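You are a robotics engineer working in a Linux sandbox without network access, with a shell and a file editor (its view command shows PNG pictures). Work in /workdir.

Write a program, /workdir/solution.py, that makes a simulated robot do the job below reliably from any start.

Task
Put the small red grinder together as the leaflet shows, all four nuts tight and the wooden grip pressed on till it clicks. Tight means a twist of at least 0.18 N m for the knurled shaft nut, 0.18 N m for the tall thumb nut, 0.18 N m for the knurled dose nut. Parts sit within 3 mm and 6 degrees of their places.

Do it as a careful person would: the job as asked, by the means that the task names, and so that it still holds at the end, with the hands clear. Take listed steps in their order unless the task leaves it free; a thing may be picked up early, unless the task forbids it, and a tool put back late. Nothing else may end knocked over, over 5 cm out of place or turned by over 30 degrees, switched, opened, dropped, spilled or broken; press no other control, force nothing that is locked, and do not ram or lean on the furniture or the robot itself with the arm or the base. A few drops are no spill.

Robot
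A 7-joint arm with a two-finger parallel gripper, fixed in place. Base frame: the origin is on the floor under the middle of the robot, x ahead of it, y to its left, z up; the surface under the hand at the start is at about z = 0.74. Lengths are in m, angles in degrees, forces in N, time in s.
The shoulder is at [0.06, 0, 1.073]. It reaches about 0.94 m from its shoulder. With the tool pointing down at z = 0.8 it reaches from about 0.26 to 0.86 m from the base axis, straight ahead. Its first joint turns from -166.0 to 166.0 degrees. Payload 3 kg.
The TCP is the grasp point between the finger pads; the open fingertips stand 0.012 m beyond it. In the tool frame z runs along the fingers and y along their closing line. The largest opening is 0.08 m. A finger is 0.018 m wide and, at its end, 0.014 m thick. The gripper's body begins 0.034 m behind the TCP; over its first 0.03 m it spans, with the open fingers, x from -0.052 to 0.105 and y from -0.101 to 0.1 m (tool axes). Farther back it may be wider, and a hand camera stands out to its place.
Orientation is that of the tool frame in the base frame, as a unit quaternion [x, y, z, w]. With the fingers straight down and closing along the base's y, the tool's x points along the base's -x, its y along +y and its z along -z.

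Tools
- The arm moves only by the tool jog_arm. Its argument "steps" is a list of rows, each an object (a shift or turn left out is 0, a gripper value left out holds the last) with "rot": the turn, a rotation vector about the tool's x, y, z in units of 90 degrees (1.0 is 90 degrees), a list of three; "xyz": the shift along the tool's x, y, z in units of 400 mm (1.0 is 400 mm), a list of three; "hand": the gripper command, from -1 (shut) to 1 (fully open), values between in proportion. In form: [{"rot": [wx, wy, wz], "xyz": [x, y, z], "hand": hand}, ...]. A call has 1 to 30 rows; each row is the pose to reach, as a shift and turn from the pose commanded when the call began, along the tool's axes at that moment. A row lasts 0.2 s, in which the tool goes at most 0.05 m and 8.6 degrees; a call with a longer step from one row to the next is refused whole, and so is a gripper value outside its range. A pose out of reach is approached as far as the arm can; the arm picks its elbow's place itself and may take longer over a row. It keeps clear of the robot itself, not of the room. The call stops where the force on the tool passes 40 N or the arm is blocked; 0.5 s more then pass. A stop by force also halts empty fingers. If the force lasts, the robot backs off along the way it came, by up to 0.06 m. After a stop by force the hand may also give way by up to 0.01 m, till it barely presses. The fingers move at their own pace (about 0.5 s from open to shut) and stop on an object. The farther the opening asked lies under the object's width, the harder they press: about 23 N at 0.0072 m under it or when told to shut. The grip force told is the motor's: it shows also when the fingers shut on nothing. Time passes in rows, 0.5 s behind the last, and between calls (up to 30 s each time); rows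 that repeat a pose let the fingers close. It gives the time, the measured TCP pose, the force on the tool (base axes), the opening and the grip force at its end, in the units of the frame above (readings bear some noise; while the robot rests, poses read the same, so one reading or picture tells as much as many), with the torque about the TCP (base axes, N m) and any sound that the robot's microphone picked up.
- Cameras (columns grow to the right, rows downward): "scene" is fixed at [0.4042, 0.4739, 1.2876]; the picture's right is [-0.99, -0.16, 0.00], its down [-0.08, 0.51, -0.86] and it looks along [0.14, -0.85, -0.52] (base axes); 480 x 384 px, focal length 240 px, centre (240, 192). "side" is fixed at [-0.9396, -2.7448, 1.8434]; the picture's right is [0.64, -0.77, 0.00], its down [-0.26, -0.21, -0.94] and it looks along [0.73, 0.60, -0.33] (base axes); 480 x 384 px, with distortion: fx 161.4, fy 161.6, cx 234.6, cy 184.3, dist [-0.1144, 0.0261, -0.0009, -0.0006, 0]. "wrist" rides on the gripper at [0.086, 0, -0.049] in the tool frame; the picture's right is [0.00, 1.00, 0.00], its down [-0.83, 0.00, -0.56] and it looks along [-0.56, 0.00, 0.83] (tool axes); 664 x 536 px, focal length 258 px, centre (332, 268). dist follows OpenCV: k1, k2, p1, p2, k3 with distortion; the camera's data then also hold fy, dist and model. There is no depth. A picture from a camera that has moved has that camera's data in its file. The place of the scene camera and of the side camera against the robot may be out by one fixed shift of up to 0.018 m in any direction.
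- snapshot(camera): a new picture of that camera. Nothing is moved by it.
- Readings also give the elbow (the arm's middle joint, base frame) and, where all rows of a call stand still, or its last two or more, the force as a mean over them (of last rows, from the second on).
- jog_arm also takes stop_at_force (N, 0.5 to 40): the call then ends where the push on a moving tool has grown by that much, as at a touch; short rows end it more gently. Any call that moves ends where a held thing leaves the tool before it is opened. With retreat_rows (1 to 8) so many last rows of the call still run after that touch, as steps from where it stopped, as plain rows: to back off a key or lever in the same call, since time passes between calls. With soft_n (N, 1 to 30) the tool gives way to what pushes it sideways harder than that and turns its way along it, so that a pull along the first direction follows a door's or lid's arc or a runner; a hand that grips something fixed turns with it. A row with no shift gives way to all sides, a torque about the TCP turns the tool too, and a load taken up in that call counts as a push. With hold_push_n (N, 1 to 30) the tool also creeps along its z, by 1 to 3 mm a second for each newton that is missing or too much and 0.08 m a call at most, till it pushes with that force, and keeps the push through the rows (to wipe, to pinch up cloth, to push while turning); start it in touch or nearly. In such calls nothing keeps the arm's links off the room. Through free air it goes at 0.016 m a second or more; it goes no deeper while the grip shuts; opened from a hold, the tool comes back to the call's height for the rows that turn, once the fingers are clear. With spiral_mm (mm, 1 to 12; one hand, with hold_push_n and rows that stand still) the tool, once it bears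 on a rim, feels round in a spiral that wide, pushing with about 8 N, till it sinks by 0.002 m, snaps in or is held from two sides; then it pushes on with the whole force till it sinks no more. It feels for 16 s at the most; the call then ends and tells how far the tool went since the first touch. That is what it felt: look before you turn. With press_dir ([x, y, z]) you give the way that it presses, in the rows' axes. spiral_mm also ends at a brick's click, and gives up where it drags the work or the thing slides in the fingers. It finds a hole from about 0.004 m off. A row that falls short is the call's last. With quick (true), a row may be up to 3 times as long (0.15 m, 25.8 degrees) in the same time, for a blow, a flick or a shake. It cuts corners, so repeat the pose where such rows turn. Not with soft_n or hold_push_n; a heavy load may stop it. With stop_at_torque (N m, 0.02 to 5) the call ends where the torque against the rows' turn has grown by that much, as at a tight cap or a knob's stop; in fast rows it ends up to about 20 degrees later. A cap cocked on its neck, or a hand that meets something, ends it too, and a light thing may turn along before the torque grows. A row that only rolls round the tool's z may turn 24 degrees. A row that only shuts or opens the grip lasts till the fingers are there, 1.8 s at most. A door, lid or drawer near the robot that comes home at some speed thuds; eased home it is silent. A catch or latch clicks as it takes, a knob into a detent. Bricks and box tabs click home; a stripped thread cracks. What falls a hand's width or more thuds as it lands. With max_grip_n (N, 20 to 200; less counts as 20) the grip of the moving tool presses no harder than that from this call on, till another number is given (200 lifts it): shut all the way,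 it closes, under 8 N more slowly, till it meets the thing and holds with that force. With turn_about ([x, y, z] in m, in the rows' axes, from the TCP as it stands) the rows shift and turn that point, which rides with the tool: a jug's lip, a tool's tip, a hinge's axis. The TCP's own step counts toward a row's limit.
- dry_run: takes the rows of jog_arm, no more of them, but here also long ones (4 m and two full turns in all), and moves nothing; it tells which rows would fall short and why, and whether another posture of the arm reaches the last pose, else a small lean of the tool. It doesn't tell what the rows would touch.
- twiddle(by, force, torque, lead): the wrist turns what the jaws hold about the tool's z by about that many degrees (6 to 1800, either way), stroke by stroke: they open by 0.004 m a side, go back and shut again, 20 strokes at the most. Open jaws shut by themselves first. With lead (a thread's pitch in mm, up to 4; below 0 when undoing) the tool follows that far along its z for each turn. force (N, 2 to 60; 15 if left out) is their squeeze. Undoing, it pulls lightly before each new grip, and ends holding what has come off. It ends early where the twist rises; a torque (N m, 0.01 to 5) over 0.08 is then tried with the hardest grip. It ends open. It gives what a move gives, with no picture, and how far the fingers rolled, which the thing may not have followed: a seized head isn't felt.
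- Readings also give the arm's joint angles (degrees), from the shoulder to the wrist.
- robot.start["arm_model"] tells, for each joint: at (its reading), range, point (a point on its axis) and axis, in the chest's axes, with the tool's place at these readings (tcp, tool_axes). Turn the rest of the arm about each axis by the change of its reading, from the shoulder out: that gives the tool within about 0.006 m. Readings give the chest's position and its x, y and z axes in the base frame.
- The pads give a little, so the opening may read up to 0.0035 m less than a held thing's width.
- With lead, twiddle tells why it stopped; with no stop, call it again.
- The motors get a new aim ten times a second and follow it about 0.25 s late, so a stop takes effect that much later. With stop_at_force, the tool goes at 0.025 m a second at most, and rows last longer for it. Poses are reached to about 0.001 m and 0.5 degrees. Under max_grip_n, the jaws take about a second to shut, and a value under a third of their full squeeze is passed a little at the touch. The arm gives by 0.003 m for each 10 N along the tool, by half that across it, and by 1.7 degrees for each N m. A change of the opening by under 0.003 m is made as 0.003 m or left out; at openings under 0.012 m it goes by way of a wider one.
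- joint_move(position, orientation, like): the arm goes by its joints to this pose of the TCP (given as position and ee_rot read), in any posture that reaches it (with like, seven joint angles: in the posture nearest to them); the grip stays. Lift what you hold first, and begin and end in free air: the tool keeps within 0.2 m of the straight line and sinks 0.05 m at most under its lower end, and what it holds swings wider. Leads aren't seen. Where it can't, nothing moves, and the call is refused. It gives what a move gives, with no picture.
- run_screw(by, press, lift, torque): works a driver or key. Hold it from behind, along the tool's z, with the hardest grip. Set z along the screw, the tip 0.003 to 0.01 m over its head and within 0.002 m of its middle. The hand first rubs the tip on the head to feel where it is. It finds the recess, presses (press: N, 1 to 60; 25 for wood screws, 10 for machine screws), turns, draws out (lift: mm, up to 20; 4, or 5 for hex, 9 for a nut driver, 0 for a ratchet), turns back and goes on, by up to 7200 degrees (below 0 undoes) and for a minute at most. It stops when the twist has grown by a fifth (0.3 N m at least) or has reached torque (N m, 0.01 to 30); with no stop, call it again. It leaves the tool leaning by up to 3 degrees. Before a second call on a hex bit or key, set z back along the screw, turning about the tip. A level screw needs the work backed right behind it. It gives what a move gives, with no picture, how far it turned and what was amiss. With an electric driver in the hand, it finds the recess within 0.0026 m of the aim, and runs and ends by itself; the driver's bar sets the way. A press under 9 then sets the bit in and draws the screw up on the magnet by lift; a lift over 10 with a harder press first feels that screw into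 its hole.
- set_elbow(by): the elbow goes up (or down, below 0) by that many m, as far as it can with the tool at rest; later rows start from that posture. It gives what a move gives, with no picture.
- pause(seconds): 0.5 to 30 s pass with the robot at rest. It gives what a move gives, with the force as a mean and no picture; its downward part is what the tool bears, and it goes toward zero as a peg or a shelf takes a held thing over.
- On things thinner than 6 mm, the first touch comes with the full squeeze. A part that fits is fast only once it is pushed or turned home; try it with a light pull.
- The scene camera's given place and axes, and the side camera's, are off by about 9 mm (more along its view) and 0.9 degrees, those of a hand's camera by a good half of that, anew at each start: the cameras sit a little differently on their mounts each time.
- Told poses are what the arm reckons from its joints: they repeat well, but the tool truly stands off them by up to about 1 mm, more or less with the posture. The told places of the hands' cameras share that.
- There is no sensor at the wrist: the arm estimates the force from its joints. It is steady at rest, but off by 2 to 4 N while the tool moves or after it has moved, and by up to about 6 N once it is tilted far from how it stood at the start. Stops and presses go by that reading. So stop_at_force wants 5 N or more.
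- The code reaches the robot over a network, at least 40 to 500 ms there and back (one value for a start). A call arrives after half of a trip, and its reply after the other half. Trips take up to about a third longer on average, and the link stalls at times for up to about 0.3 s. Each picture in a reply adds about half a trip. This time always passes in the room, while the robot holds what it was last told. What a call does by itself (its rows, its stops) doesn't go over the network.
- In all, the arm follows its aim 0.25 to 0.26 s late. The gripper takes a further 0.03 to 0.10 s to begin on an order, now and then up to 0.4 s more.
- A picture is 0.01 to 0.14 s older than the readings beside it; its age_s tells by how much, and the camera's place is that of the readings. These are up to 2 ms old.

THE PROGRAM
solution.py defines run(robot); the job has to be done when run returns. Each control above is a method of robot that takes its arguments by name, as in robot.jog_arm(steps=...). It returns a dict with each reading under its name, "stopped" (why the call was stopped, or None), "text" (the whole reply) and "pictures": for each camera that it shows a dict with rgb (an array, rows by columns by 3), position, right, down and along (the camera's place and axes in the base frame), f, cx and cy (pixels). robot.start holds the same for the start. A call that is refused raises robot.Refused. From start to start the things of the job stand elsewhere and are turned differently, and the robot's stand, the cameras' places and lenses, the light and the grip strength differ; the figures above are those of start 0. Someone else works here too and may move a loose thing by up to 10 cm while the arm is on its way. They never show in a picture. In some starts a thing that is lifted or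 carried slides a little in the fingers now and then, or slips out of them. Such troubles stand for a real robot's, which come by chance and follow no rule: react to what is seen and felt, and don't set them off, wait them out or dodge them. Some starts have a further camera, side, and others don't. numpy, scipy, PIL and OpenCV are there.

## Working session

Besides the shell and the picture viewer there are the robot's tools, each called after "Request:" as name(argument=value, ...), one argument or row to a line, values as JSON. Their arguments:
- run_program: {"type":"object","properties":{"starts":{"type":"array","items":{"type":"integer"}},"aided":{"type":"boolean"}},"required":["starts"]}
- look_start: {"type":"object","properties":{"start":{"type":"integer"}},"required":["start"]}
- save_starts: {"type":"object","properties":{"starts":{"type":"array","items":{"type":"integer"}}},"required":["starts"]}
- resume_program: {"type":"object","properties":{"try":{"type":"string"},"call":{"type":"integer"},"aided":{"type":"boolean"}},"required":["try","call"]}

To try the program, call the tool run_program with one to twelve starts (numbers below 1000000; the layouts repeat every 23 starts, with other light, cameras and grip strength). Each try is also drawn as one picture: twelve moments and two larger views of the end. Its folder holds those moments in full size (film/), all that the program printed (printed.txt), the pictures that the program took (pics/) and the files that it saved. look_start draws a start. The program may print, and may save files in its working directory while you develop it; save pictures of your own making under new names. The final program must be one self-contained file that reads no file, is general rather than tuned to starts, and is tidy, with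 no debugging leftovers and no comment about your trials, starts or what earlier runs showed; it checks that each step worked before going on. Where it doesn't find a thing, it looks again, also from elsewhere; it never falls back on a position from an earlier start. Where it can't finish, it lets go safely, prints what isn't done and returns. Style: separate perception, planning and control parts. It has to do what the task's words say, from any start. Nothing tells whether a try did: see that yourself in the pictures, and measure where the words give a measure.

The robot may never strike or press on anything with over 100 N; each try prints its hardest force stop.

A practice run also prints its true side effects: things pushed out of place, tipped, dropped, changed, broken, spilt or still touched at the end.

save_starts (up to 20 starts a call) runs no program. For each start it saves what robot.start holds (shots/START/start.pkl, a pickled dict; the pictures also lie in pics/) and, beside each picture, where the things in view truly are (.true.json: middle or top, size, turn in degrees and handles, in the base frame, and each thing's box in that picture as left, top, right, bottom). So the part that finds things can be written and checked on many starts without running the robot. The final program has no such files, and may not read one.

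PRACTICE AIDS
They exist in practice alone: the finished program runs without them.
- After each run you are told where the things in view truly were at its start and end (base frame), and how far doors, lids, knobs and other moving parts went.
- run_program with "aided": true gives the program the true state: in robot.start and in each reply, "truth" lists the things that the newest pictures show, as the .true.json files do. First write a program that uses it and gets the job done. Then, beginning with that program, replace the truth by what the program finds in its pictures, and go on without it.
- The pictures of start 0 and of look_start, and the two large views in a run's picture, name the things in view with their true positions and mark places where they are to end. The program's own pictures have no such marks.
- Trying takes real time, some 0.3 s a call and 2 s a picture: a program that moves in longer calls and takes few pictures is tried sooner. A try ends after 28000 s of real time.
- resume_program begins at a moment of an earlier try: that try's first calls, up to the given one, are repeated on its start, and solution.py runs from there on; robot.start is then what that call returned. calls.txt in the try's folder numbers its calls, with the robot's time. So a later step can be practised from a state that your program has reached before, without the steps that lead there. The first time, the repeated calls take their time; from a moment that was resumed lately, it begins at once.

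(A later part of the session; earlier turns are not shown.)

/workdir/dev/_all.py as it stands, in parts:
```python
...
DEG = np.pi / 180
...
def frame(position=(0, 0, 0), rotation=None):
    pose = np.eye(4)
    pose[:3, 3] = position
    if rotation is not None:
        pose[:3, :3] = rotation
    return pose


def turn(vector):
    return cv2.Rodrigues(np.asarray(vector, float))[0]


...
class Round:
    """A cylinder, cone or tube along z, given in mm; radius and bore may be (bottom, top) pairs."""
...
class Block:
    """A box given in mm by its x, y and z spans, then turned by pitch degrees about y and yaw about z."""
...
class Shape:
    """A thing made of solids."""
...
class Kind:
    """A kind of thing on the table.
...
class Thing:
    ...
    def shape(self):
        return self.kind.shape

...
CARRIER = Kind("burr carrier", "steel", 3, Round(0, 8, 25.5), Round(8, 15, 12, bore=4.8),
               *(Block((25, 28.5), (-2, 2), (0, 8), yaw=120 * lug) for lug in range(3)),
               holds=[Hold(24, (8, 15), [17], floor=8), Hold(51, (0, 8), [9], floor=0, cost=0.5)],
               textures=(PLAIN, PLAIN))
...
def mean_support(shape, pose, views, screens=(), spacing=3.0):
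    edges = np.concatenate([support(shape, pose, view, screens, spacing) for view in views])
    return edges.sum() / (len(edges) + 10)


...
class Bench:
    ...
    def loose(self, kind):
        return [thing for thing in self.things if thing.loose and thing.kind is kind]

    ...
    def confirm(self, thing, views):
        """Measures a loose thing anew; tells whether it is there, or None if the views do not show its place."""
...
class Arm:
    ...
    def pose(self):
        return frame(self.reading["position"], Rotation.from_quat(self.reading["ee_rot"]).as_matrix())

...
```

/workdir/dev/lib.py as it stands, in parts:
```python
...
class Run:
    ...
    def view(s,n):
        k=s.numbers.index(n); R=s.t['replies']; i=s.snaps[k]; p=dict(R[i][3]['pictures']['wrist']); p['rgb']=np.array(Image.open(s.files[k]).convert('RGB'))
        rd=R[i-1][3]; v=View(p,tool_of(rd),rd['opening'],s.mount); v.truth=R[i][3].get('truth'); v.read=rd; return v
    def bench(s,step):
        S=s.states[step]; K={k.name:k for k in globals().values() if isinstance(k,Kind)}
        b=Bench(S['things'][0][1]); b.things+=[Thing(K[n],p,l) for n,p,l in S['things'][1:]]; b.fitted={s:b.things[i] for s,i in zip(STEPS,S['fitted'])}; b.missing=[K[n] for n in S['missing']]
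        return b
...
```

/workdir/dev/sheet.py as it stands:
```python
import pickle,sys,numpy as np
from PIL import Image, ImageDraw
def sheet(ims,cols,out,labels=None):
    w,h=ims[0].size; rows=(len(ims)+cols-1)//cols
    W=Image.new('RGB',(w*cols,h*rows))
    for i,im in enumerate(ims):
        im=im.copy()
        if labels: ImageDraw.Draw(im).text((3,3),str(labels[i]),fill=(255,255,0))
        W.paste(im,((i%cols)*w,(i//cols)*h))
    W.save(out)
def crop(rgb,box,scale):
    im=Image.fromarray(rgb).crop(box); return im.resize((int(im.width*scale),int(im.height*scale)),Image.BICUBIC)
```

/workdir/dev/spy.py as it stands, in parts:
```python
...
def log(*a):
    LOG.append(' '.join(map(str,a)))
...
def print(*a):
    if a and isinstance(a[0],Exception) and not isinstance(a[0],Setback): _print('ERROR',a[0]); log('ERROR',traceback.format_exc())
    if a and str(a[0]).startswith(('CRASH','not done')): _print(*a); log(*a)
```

```bash
cd /workdir && cat > dev/t.py <<'E'
from lib import *
D=[]
for run in sorted(r[5:] for r in glob.glob('runs/022_*')+glob.glob('runs/018_*') if '117' not in r):
    R=Run(run); L=open(f'runs/{run}/log.txt').read().split('\n')
    i0=[i for i,l in enumerate(L) if l.startswith(f'== step 0 ')][0]
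    sn=[int(l.split('#')[1].split()[0]) for l in L[i0:] if l.endswith('snap')][:2]
    b=R.bench(0); th=b.loose(CARRIER)[0]; vs=[R.view(n) for n in sn]; t=[t for t in vs[1].truth if t['name']=='burr carrier']
    if not t or not b.confirm(th,vs): continue
    T=frame(th.pose[:3,3],turn(Z*(t[0]['yaw']-90)*DEG)); D.append((run,T,vs))
for ro,w,z in itertools.product((28.5,29.3,30),(2,2.4),((0,8),(2,8),(0,9),(7,8))):
    k=Kind('c','steel',3,Round(0,8,25.5),Round(8,15,12,bore=4.8),*(Block((25,ro),(-w,w),z,yaw=120*l) for l in range(3)))
    marks=Shape(*k.shape.solids[2:]); res=[]
    for run,T,vs in D:
        s=[mean_support(marks,p,vs,[(k.shape,p)],1.5) for p in [T@frame(rotation=turn(Z*a*DEG)) for a in (0,15,30,45,60,75,90,105)]]
        res.append((s[0],s[0]-max(s[1:])))
    res=np.array(res); print(ro,w,z,res.mean(0),np.sort(res[:,1])[:3],D[res[:,1].argmin()][0],flush=True)
E
python3 dev/t.py
```

```text
28.5 2 (0, 8) [0.204 0.123] [-0.011  0.013  0.058] 022_start122
28.5 2 (2, 8) [0.2   0.137] [0.045 0.058 0.071] 022_start122
28.5 2 (0, 9) [0.149 0.057] [-0.079 -0.041 -0.035] 022_start122
28.5 2 (7, 8) [0.357 0.376] [0.29  0.326 0.329] 022_start116
28.5 2.4 (0, 8) [0.23  0.085] [-0.035 -0.013  0.017] 022_start122
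28.5 2.4 (2, 8) [0.226 0.094] [0.015 0.015 0.024] 022_start119
28.5 2.4 (0, 9) [0.18  0.035] [-0.081 -0.054 -0.037] 022_start122
28.5 2.4 (7, 8) [0.348 0.25 ] [0.15  0.171 0.203] 018_start100
29.3 2 (0, 8) [0.179 0.08 ] [-0.082 -0.026 -0.001] 022_start122
29.3 2 (2, 8) [0.174 0.094] [-0.035  0.016  0.024] 022_start122
29.3 2 (0, 9) [0.131 0.017] [-0.153 -0.083 -0.06 ] 022_start122
29.3 2 (7, 8) [0.291 0.332] [0.252 0.253 0.269] 018_start97
29.3 2.4 (0, 8) [0.218 0.058] [-0.08  -0.056 -0.023] 022_start122
29.3 2.4 (2, 8) [0.218 0.072] [-0.034 -0.028 -0.008] 022_start122
29.3 2.4 (0, 9) [0.169 0.002] [-0.135 -0.092 -0.054] 022_start122
29.3 2.4 (7, 8) [0.326 0.244] [0.149 0.172 0.18 ] 018_start98
30 2 (0, 8) [0.102 0.05 ] [-0.102 -0.084 -0.029] 022_start122
30 2 (2, 8) [0.1   0.061] [-0.047 -0.047 -0.006] 022_start119
30 2 (0, 9) [ 0.071 -0.003] [-0.172 -0.136 -0.102] 022_start122
30 2 (7, 8) [0.191 0.268] [0.154 0.195 0.222] 022_start116
30 2.4 (0, 8) [0.144 0.03 ] [-0.09  -0.088 -0.04 ] 022_start122
30 2.4 (2, 8) [0.146 0.041] [-0.056 -0.037 -0.032] 022_start119
30 2.4 (0, 9) [ 0.111 -0.014] [-0.149 -0.13  -0.083] 022_start122
30 2.4 (7, 8) [0.233 0.196] [0.066 0.108 0.113] 022_start116
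```

```bash
cd /workdir && wc -l src/*.py
```

```text
   257 src/a_geometry.py
   285 src/b_kit.py
   223 src/c_view.py
   268 src/d_find.py
   149 src/d_gone.py
   203 src/d_know.py
    83 src/e_chain.py
   605 src/f_plan.py
   132 src/g_arm.py
   310 src/h_hand.py
   216 src/i_job.py
  2731 total
```

```bash
cd /workdir && cat src/a_geometry.py src/b_kit.py
```

```text
"""Assembles the small red grinder as its leaflet shows.

The file has four parts: geometry (frames, solids and the drawings of the kit), perception
(finding and measuring things with the wrist camera), planning (reach and clearance) and control
(moving the arm and fitting the parts).
"""
import copy
import functools
import itertools
from typing import NamedTuple

import cv2
import numpy as np
from scipy.spatial.transform import Rotation

MM = 0.001
DEG = np.pi / 180
X, Y, Z = np.eye(3)


# ======================================================================================
# Geometry
# ======================================================================================

def frame(position=(0, 0, 0), rotation=None):
    pose = np.eye(4)
    pose[:3, 3] = position
    if rotation is not None:
        pose[:3, :3] = rotation
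    return pose


def turn(vector):
    return cv2.Rodrigues(np.asarray(vector, float))[0]


def turn_vector(rotation):
    return Rotation.from_matrix(rotation[:3, :3]).as_rotvec()


def inverse(pose):
    return frame(-pose[:3, :3].T @ pose[:3, 3], pose[:3, :3].T)


def apply(pose, points):
    return np.asarray(points) @ pose[:3, :3].T + pose[:3, 3]


def shifted(pose, shift):
    return frame(pose[:3, 3] + shift, pose[:3, :3])


def nudged(pose, step):
    """The pose shifted by step[:3] and turned about its own origin by step[3:], in the parent's axes."""
    return frame(pose[:3, 3] + step[:3], turn(step[3:6]) @ pose[:3, :3])


def between(start, goal, shares):
    """Poses on the straight way from start (0) to goal (1)."""
    move = np.r_[goal[:3, 3] - start[:3, 3], turn_vector(goal @ inverse(start))]
    return np.array([nudged(start, share * move) for share in shares])


def apart(first, second):
    """The distance and the angle between two poses."""
    return np.linalg.norm(first[:3, 3] - second[:3, 3]), np.linalg.norm(turn_vector(inverse(first) @ second))


def unit(vectors):
    vectors = np.asarray(vectors, float)
    return vectors / (np.linalg.norm(vectors, axis=-1, keepdims=True) + 1e-12)


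def wrap(angle):
    return (angle + np.pi) % (2 * np.pi) - np.pi


def heading(vector):
    return float(np.arctan2(vector[1], vector[0]))


def tilt(pose):
    """How far a pose's z axis leans from straight up."""
    return np.arccos(np.clip(pose[..., 2, 2], -1, 1))


def level(angle):
    return np.array([np.cos(angle), np.sin(angle), 0.0 * angle])


def batches(count, size):
    """Slices that take so many items a few at a time, which spares memory."""
    return [slice(first, first + size) for first in range(0, count, size)]


def line_points(start, end, step):
    count = int(np.clip(np.linalg.norm(end - start) / step, 1, 40))
    share = (np.arange(count)[:, None] + 0.5) / count
    return start + share * (end - start), np.tile(unit(end - start), (count, 1))


class Round:
    """A cylinder, cone or tube along z, given in mm; radius and bore may be (bottom, top) pairs."""

    def __init__(self, z0, z1, radius, bore=0.0, at=(0, 0), gap=0.0, rims="bt"):
        self.z = np.array([z0, z1]) * MM
        self.radius = np.ones(2) * radius * MM
        self.bore = np.ones(2) * bore * MM
        self.at = np.array([at[0], at[1], 0.0]) * MM
        self.gap = gap * DEG
        self.rims = rims

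    def circle(self, radius, z, step):
        count = int(np.clip(2 * np.pi * radius / step, 10, 90))
        angle = self.gap + (np.arange(count) + 0.5) * 2 * (np.pi - self.gap) / count
        cos, sin = np.cos(angle), np.sin(angle)
        return self.at + np.c_[radius * cos, radius * sin, 0 * cos + z], np.c_[-sin, cos, 0 * cos]

    def outline(self, eye, step):
        """Points and directions of the edges that may show from the eye."""
        found = [self.circle(radii[end], self.z[end], step) for end in (0, 1) if "bt"[end] in self.rims
                 for radii in (self.radius, self.bore) if radii[end] > 0]
        eye = eye - self.at
        slope = (self.radius[1] - self.radius[0]) / (self.z[1] - self.z[0])
        cosine = (self.radius[0] + slope * (eye[2] - self.z[0])) / (np.hypot(eye[0], eye[1]) + 1e-9)
        if abs(cosine) < 0.95 and self.z[1] - self.z[0] > 2.5 * MM:
            for side in (-1, 1):
                angle = heading(eye) + side * np.arccos(cosine)
                if abs(wrap(angle)) >= self.gap:
                    ends = self.at + self.radius[:, None] * level(angle) + self.z[:, None] * Z
                    found.append(line_points(ends[0], ends[1], step))
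        return found

    def distance(self, points):
        """About how far the points are outside the solid (below 0 inside)."""
        local = points - self.at
        rho = np.hypot(local[..., 0], local[..., 1])
        share = np.clip((local[..., 2] - self.z[0]) / (self.z[1] - self.z[0]), 0, 1)
        across = rho - (self.radius[0] + share * (self.radius[1] - self.radius[0]))
        if self.bore.any():
            across = np.maximum(across, self.bore[0] + share * (self.bore[1] - self.bore[0]) - rho)
        if self.gap:
            across = np.maximum(across, rho * (self.gap - np.abs(np.arctan2(local[..., 1], local[..., 0]))))
        along = np.maximum(self.z[0] - local[..., 2], local[..., 2] - self.z[1])
        return np.where((across > 0) & (along > 0), np.hypot(across, along), np.maximum(across, along))

    def skin(self, step):
        """Points all over the surface."""
        corners = np.array([[self.bore[0], self.z[0]], [self.radius[0], self.z[0]],
                            [self.radius[1], self.z[1]], [self.bore[1], self.z[1]], [self.bore[0], self.z[0]]])
        rings = []
        for start, end in zip(corners, corners[1:]):
            for radius, z in np.linspace(start, end, int(np.linalg.norm(end - start) / step) + 2)[:-1]:
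                angle = np.linspace(self.gap, 2 * np.pi - self.gap, int(2 * np.pi * radius / step) + 2)
                rings.append(np.c_[radius * np.cos(angle), radius * np.sin(angle), 0 * angle + z])
        return self.at + np.vstack(rings)

    def hull(self):
        angle = np.linspace(0, 2 * np.pi, 24, endpoint=False)
        return self.at + np.vstack([np.c_[radius * np.cos(angle), radius * np.sin(angle), 0 * angle + z]
                                    for radius, z in zip(self.radius, self.z)])

    def bounds(self):
        reach = self.radius.max()
        return self.at + [-reach, -reach, self.z[0]], self.at + [reach, reach, self.z[1]]

    def hides(self, points, eye):
        enter, leave = box_crossing(points, eye, *self.bounds())
        hidden = np.zeros(len(points), bool)
        near = np.flatnonzero(enter < leave)
        if len(near):
            count = 40 if self.bore.any() else 12
            share = enter[near, None] + (leave - enter)[near, None] * np.linspace(0.02, 0.98, count)
            samples = points[near, None] + share[..., None] * (eye - points[near, None])
            hidden[near] = (self.distance(samples) < -0.15 * MM).any(axis=1)
        return hidden


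class Block:
    """A box given in mm by its x, y and z spans, then turned by pitch degrees about y and yaw about z."""

    def __init__(self, xs, ys, zs, yaw=0.0, pitch=0.0, edges="xyz"):
        self.edges = edges
        self.low, self.high = np.sort(np.array([xs, ys, zs], float) * MM).T
        self.axes = turn(Z * yaw * DEG) @ turn(Y * pitch * DEG)

    def outline(self, eye, step):
        found = []
        for axis in range(3):
            if "xyz"[axis] not in self.edges or self.high[axis] - self.low[axis] < 2.5 * MM:
                continue
            for first, second in itertools.product((self.low, self.high), repeat=2):
                start = self.low.copy()
                start[axis - 1], start[axis - 2] = first[axis - 1], second[axis - 2]
                end = start.copy()
                end[axis] = self.high[axis]
                found.append(line_points(self.axes @ start, self.axes @ end, step))
        return found

    def distance(self, points):
        local = points @ self.axes
        outside = np.maximum(self.low - local, local - self.high)
        return np.linalg.norm(np.maximum(outside, 0), axis=-1) + np.minimum(outside.max(axis=-1), 0)

    def skin(self, step):
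        ticks = [np.linspace(low, high, int((high - low) / step) + 2) for low, high in zip(self.low, self.high)]
        faces = [np.meshgrid(*(tick[[0, -1]] if index == axis else tick for index, tick in enumerate(ticks)))
                 for axis in range(3)]
        return np.vstack([np.stack(face, axis=-1).reshape(-1, 3) for face in faces]) @ self.axes.T

    def hull(self):
        return np.array(list(itertools.product(*zip(self.low, self.high)))) @ self.axes.T

    def bounds(self):
        return self.hull().min(axis=0), self.hull().max(axis=0)

    def hides(self, points, eye):
        enter, leave = box_crossing(points @ self.axes, eye @ self.axes,
                                    self.low + 0.15 * MM, self.high - 0.15 * MM)
        return enter < leave


def box_crossing(points, eye, low, high):
    """Where the lines from the points (0) to the eye (1) enter and leave a box."""
    way = eye - points + 1e-12
    first, second = (low - points) / way, (high - points) / way
    return np.maximum(np.minimum(first, second).max(axis=1), 0), np.minimum(np.maximum(first, second).min(axis=1), 1)


class Shape:
    """A thing made of solids."""

    def __init__(self, *solids):
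        self.solids = solids
        lows, highs = zip(*(solid.bounds() for solid in solids))
        self.low, self.high = np.min(lows, axis=0), np.max(highs, axis=0)
        self.middle = (self.low + self.high) / 2
        self.span = float(np.linalg.norm(self.high - self.low)) / 2

    def hides(self, points, eye):
        hidden = np.zeros(len(points), bool)
        near = np.flatnonzero(np.less(*box_crossing(points, eye, self.low, self.high)))
        for solid in self.solids if len(near) else ():
            hidden[near] |= solid.hides(points[near], eye)
        return hidden

    def outline(self, eye, step):
        points, ways = map(np.vstack, zip(*(edge for solid in self.solids for edge in solid.outline(eye, step))))
        seen = ~self.hides(points, eye)
        return points[seen], ways[seen]

    @functools.lru_cache(maxsize=None)
    def skin(self, step):
        return np.vstack([solid.skin(step) for solid in self.solids])

    def distance(self, points):
        return np.min([solid.distance(points) for solid in self.solids], axis=0)


# The grinder's frame has its origin on the table under the burr shaft, x toward the doser and y
# toward the lever. A part's frame has its origin in the middle of its foot, z up as it is fitted.

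TABLE = 0.74
PITCH = 1.25 * MM
PAD_MIDDLE = 3.4 * MM
TOP_LOW, TOP_HIGH = np.array([-260, -605]) * MM, np.array([284, 605]) * MM

# Colours against the table's: the middle and the width of log green, log red/green and log blue/green.
TINTS = {
    "black": ((-1.5, 0.04, 0.02), (0.7, 0.15, 0.15)), "steel": ((0, 0, 0.01), (1.6, 0.11, 0.13)),
    "brass": ((-0.3, 0.24, -0.78), (1.2, 0.18, 0.32)), "blue": ((-0.6, -0.35, 0.4), (1.2, 0.3, 0.3)),
    "red": ((-0.8, 1.05, -0.03), (1.2, 0.55, 0.25)), "wood": ((-0.1, 0.25, -0.34), (0.9, 0.14, 0.17)),
    "amber": ((-0.28, 0.34, -0.46), (0.8, 0.16, 0.2)), "pale blue": ((-0.1, -0.14, 0.07), (0.7, 0.09, 0.11))}
ANY_TEXTURE, PLAIN, TOOTHED = ((0, 1), (1, 1)), ((0.5, 0.75), (1.15, 0.5)), ((0.45, 0.65), (0.4, 1.4))


def lugs(inner, outer):
    """The two brackets by which a fixture is screwed to the table."""
    return [solid for side in (1, -1) for solid in (
        Block((-11.5, 11.5), (side * inner, side * outer), (0, 2.6)),
        Round(2.6, 6, 4, at=(0, side * (outer - 10)), rims="b"))]


def knob(foot, top, radius):
    return Round(foot, top - 3, radius, rims="b"), Round(top - 3, top, (radius, radius - 1.5), rims="t")


def finger_blocks(inner, outer):
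    """The room that the fingers sweep between two openings."""
    return [Block((-width, width), (side * (inner / 2 / MM + near), side * (outer / 2 / MM + far)), span)
            for side in (1, -1) for width, near, far, span in
            ((9, 0, 14, (-6, 12)), (10.5, 7, 21, (-19, -4)), (11, 13, 27, (-34, -16)))]


HAND = Shape(Block((-22, 22), (-102, 102), (-34, -60)), Block((-31, 31), (-103, 103), (-55, -105)),
             Block((-52, -22), (-19, 19), (-34, -80)),
             Block((24, 52), (-24, 24), (-121, -95), pitch=-34.5), Block((31, 92), (-24, 24), (-66, -100)),
             Round(-170, -105, 46), Block((-30, 30), (-92, 0), (-105, -152)))


class Hold:
    """A stretch of a thing that the fingers can pinch, in mm.

    The pads' middle goes to one of the heights, the lowest by choice, and the fingers stay above the floor.
    It may stop short of the axis by one of the backs. Places lie off the axis, on a wall; turns is the
    number of ways round the axis that are tried.
    """

    def __init__(self, width, span, heights, floor=-99, backs=(0,), places=((0, 0),), turns=36, cost=0.0):
        self.width = width * MM
        self.span = np.array(span) * MM
        self.heights = np.array(heights) * MM
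        self.floor = floor * MM
        self.backs = np.array(backs) * MM
        self.places = np.array(places) * MM
        self.turns = turns
        self.cost = cost


def wall(radius):
    return (0, radius), (0, -radius)


class Kind:
    """A kind of thing on the table.

    It has a drawing, a colour, and looks the same so many times in a turn (folds; 0 if it is round). textures weigh
    a match by how busy its top or its underside looks. A thing that rolls may lie or stand on its head from the start.
    The spare holds serve only to turn it over when it has fallen.
    """

    def __init__(self, name, tint, folds, *solids, holds=(), spare_holds=(), rolls=False, reversible=False,
                 textures=(ANY_TEXTURE, ANY_TEXTURE)):
        self.name = name
        self.tint = tint
        self.folds = folds
        self.shape = Shape(*solids)
        self.holds = holds
        self.spare_holds = spare_holds
        self.rolls = rolls
        self.reversible = reversible
        self.textures = textures

    def centre(self):
        """Its centre of mass."""
        cells = np.mgrid[tuple(map(slice, self.shape.low, self.shape.high, [41j] * 3))].reshape(3, -1).T
        return cells[self.shape.distance(cells) < 0].mean(axis=0)

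    def grounded(self, rotation):
        """The pose, so turned, in which it touches a level top at height 0 with its middle over the origin."""
        middle = rotation @ (self.shape.middle * Z)
        return frame((-middle[0], -middle[1], -(self.shape.skin(2 * MM) @ rotation[2]).min()), rotation)

    def resting(self, degrees):
        return self.grounded(turn(Y * degrees * DEG))

    def tips_to(self, rotations):
        """For a full circle of rotations, the tilt at which it comes to rest when it is let go at each."""
        heights = -((self.shape.skin(2 * MM) - self.centre) @ rotations[:, 2].T).min(axis=0)
        here = every = np.arange(len(rotations))
        for _ in every:
            around = (here[:, None] + [0, -1, 1]) % len(every)
            here = around[every, heights[around].argmin(axis=1)]
        return tilt(rotations[here])

    def settled(self, pose):
        """The pose in which it comes to rest on the table when it is let go at the given one."""
        spot = np.r_[apply(pose, self.shape.middle)[:2], TABLE]
        if pose[2, 2] > 0.9:
            return frame(spot, turn(Z * heading(pose[:3, 0]))) @ self.resting(0)
        return frame(spot, turn(Z * heading(pose[:3, 2]))) @ self.resting(90)


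class Thing:
    """A thing on the table, as last seen."""

    def __init__(self, kind, pose, loose=False):
        self.kind = kind
        self.loose = loose
        self.move(pose)

    def move(self, pose):
        self.pose = pose
        corners = apply(pose, np.vstack([solid.hull() for solid in self.shape.solids]))
        self.low, self.high = corners.min(axis=0), corners.max(axis=0)

    @property
    def shape(self):
        return self.kind.shape

    @property
    def middle(self):
        return apply(self.pose, self.shape.middle)

    @property
    def lying(self):
        return abs(self.pose[2, 2]) < 0.7

    def versions(self):
        """A copy of the thing, and if its ends are alike, one taken the other way up."""
        flipped = self.pose @ frame(self.shape.high[2] * Z, turn(X * np.pi))
        return [Thing(self.kind, pose) for pose in [self.pose] + [flipped] * self.kind.reversible]

    def points(self):
        return apply(self.pose, self.shape.skin(self.shape.span / 2))


BODY = Kind(
    "grinder body", "red", 1,
    Block((-73, 198), (-73.7, 73.7), (0, 16)),
    Round(16, 133, 66, rims="b"), Round(133, 145, 66.8),
    Round(145, 160, 4.7, rims="b"), Round(160, 174, 3.9, rims="t"),
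    *(Round(145, 189, 3.8, at=(0, side * 54)) for side in (1, -1)),
    Block((62.2, 70.2), (-14.3, 14.3), (100, 176.4)), Block((31.5, 62.2), (-10.7, 10.7), (145, 162.5)),
    Round(86, 100, 48, at=(112, 0), rims="b"), Round(100, 108, 48, bore=45.3, at=(112, 0), rims="t"),
    Round(100, 157, 4, at=(112, 0)),
    Block((103.4, 120.6), (40, 100), (85, 90)), Round(90, 102, 2.8, at=(112, 90)),
    *(Block((72, 184), (side * 51.2, side * 60.2), (16, 24), edges="x") for side in (1, -1)),
    *(Block((184, 196), (side * 52, side * 60.2), (16, 24), edges="") for side in (1, -1)),
    Block((72, 79), (-60, 60), (16, 24), edges=""),
    *(Block((58, 135), (side * 29, side * 35), (47, 53), edges="") for side in (1, -1)),
    *lugs(74, 97))
EASEL = Kind("easel", "steel", 1,
             Block((-190, 0), (-209, 209), (0, 3)), Block((-3, 0), (-209, 209), (0, 305), pitch=-30),
             *(Block((-174, -171), (side * 122, side * 127), (-55, 163), pitch=17, edges="") for side in (1, -1)))
NEXT_TABLE = Kind("things on the next table", "wood", 1, Block((-300, 300), (-790, -680), (0, 100)))
RACK = Kind("rack", "wood", 2, Block((-19.5, 19.5), (-105, 105), (0, 10.3)), *lugs(105, 127),
            *(Round(10.3, 20, 3, at=(0, 55 * place), rims="") for place in (-1.5, -0.5, 0.5, 1.5)))
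STAND = Kind("ring stand", "wood", 2, Round(0, 16, 36, bore=22), *lugs(35, 56))
CARRIER = Kind("burr carrier", "steel", 3, Round(0, 8, 25.5), Round(8, 15, 12, bore=4.8),
               *(Block((25, 28.5), (-2, 2), (0, 8), yaw=120 * lug) for lug in range(3)),
               holds=[Hold(24, (8, 15), [17], floor=8), Hold(51, (0, 8), [9], floor=0, cost=0.5)],
               textures=(PLAIN, PLAIN))
RING = Kind("burr ring", "steel", 0, Round(0, 9, 25, bore=12.8),
            holds=[Hold(50, (0, 9), [9, 12.5, 14], floor=0)], textures=(TOOTHED, PLAIN))
SHAFT_NUT = Kind("shaft nut", "brass", 0, Round(0, 14, 15, bore=4.1), reversible=True,
                 holds=[Hold(30, (0, 14), [10, 16], floor=0)])
SPRING = Kind("spring", "blue", 0, Round(1.2, 20.8, 6.5, bore=4.8), Block((5, 6), (-0.5, 0.5), (0, 22), edges=""),
              rolls=True, reversible=True, holds=[Hold(14, (0, 22), [12, 17, 22], backs=(0, 4, 6, 8))])
HOUSING = Kind("burr housing", "brass", 1, Round(0, 34, 35.9), Round(34, 50, 27, bore=22.7),
               *(Block((-10, 10), (side * 34, side * 64), (21.5, 25.8)) for side in (1, -1)),
               *(Round(25.8, 25.85, 4.4, at=(0, side * 54), rims="t") for side in (1, -1)),
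               holds=[Hold(54, (34, 50), [44, 50], floor=34)], spare_holds=[Hold(72, (0, 20), [5], turns=12, cost=1)])
THUMB_NUT = Kind("thumb nut", "black", 0, Round(0, 24, 8), Round(24, 38, 13), rolls=True,
                 holds=[Hold(26, (24, 38), [31, 36], backs=(0, 3)), Hold(16, (0, 24), [5, 10], backs=(0, 4), cost=1.5)])
STAR = Kind("doser star", "steel", 6, Round(0, 20, 11, bore=4.4),
            *(Block((10, 37), (-1.5, 1.5), (0, 12), yaw=30 + 60 * vane) for vane in range(6)),
            holds=[Hold(22, (12, 20), [21.5], floor=12)],
            spare_holds=[Hold(3, (0, 12), [2], places=((30, 0), (34, 0), (-30, 0), (-34, 0)), turns=12)])
PLATE = Kind("dose plate", "brass", 0, Round(0, 3, 29), Round(3, 14, 11, bore=4.4),
             holds=[Hold(22, (3, 14), [13, 17], floor=3)], spare_holds=[Hold(58, (0, 3), [5])])
SWEEPER = Kind("sweeper", "steel", 2, Round(0, 12, 11, bore=4.4),
               *(Block((-2, 2), (side * 10, side * 34), (0, 7)) for side in (1, -1)),
               holds=[Hold(22, (0, 12), [10, 15], floor=0)], spare_holds=[Hold(68, (0, 7), [7], turns=4, cost=1)])
DOSE_NUT = Kind("dose nut", "red", 0, Round(0, 18, 14, bore=4.1), reversible=True,
                holds=[Hold(28, (0, 18), [12, 19], floor=0)])
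GLASS = Kind("doser glass", "pale blue", 1, Round(0, 78, 43, bore=40, gap=28),
             *(Block((40, 43), (-1, 1), (0, 78), yaw=side * 28) for side in (1, -1)),
             reversible=True, holds=[Hold(4, (0, 78), [68, 73], places=wall(41))])
GRIP = Kind("wooden grip", "wood", 0, Round(0, 13, 9.1, rims="b"), Round(13, 27.5, (9.1, 12.2), rims=""),
            Round(27.5, 33.7, (12.2, 11), rims="t"), Round(33.7, 36, (11, 4), rims=""), rolls=True,
            holds=[Hold(24, (22, 33), [27, 31], backs=(0, 3)), Hold(18, (0, 14), [1, 5], backs=(0, 4), cost=1.5)])
SMALL_LID = Kind("small lid", "steel", 0, Round(0, 6, 39, rims="b"), Round(6, 9, 44), *knob(9, 30, 8),
                 holds=[Hold(16, (9, 28), [20, 26, 30], floor=9)])
HOPPER = Kind("hopper", "amber", 0, Round(0, 10, 19, bore=14, rims="b"), Round(10, 20, 22, bore=14, rims=""),
              Round(20, 61, (22, 55), bore=(18, 52.5), rims=""), Round(61, 98, 55, bore=52.5, rims="t"),
              holds=[Hold(3.3, (61, 98), [88, 93], places=wall(53.4))])
GUARD = Kind("finger guard", "black", 0, Round(0, 37, 20, rims=""), Round(37, 40, 30), *knob(40, 75, 7),
             holds=[Hold(14, (40, 73), [64, 71], floor=40)], spare_holds=[Hold(60, (37, 40), [42], cost=1)])
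LARGE_LID = Kind("large lid", "black", 0, Round(0, 6, 51, rims="b"), Round(6, 9, 56), *knob(9, 30, 8),
                 holds=[Hold(16, (9, 28), [20, 26, 30], floor=9)])
TRAY = Kind("grounds tray", "black", 2, Block((-56, 56), (-48, 48), (0, 2.5), edges=""),
            *(Block((-54, 54), (side * inner, side * 49.7), (2.5, 15.6), edges=edges)
              for side in (1, -1) for inner, edges in ((47.5, ""), (49.6, "x"))),
            *(Block((side * inner, side * 57.7), (-46, 46), (2.5, 15.6), edges=edges)
              for side in (1, -1) for inner, edges in ((55.5, ""), (57.6, "y"))),
            holds=[Hold(2.5, (2, 16), [12.5], floor=4.5, turns=2, cost=0.02 * (40 - abs(along)),
                        places=((along, 48.7), (along, -48.7))) for along in (-40, -25, 0, 25, 40)])


# All that is to be found besides the body and the easels, the easiest first.
INVENTORY = (TRAY, LARGE_LID, HOPPER, GLASS, SMALL_LID, HOUSING, RACK, STAND, GUARD, PLATE, CARRIER, RING, STAR,
             SWEEPER, SHAFT_NUT, DOSE_NUT, THUMB_NUT, THUMB_NUT, GRIP, SPRING, SPRING)


class Step:
    """One part of the leaflet, in mm in the grinder's frame.

    The part meets its shaft or socket `entry` above its seat. It comes straight down or by one of the ways (corners,
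    counted from the end), and is left `proud` or `short` of its seat; finish names what takes it the rest of the way.
    It may be let go one of the drops too high. A keyed part has to face the right way; the others spin freely.
    """

    def __init__(self, kind, seat, entry, proud=0, short=0, finish=None, yaw=0, keyed=False, drops=(0, 4, 8), ways=((),)):
        self.kind = kind
        self.seat = frame(np.array(seat) * MM, turn(Z * yaw * DEG))
        self.entry = entry * MM
        self.offset = np.array([short, 0, proud]) * MM
        self.finish = finish
        self.keyed = keyed
        self.drops = np.array(drops) * MM
        self.ways = [np.array(way) * MM for way in ways]

    def landing(self, body):
        return body @ shifted(self.seat, self.offset)

    def takes(self, pose, wanted, finished, aligned):
        """Whether a pose is near enough to the wanted one. Till it is finished, a part may stand off more."""
        off, shape = inverse(wanted) @ pose, self.kind.shape
        shift = (apply(off, shape.middle) - shape.middle) / (np.array([4, 4, 2.8]) * MM + 0.4 * self.offset * (not finished))
        if self.finish == "push":  # rails guide it and the push feels its end, so it is mainly amiss if it rides high
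            shift *= [0.5, 0.7, 1 if shift[2] > 0 else 0.5]
        swing, most = turn_vector(off), (5 if finished else 9) * DEG
        return (np.linalg.norm(shift) < 1 and np.hypot(*swing[:2]) < min(most, 3 * MM / shape.high[1])
                and abs(swing[2]) * bool(self.kind.folds) * aligned < most)


STEPS = (
    Step(CARRIER, (0, 0, 145), 29),
    Step(RING, (0, 0, 153), 21),
    Step(SHAFT_NUT, (0, 0, 162), 12, proud=7, finish="screw", drops=(0,)),
    *(Step(SPRING, (0, side * 54, 145), 44, drops=(0, 6, 12, 18)) for side in (1, -1)),
    Step(HOUSING, (0, 0, 147), 27, keyed=True),
    *(Step(THUMB_NUT, (0, side * 54, 173), 16, proud=7, finish="screw", drops=(0,)) for side in (1, -1)),
    Step(STAR, (112, 0, 100), 57),
    Step(PLATE, (112, 0, 120), 37),
    Step(SWEEPER, (112, 0, 134), 23),
    Step(DOSE_NUT, (112, 0, 146), 11, proud=7, finish="screw", drops=(0,)),
    Step(GLASS, (112, 0, 100), 77, yaw=180, keyed=True),
    Step(GRIP, (112, 90, 90), 12, proud=4, finish="press", drops=(0,)),
    Step(SMALL_LID, (112, 0, 172), 6),
    Step(HOPPER, (0, 0, 184), 13),
    Step(GUARD, (0, 0, 198), 85, drops=(0, 4, 8, 14)),
    Step(LARGE_LID, (0, 0, 276), 6),
    Step(TRAY, (137, 0, 16), 17, short=39, finish="push", keyed=True, drops=(0,),
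         ways=[((0, 0, 1.5), (28, side * 3.5, 1.5), (28, -side * 2.5, 1.5), (28, -side * 2.5, 17), (28, side * 104, 17))
               for side in (1, -1)]))


# The parts that stay in sight and that later work might disturb.
OUTERMOST = (GRIP, SMALL_LID, LARGE_LID)
```

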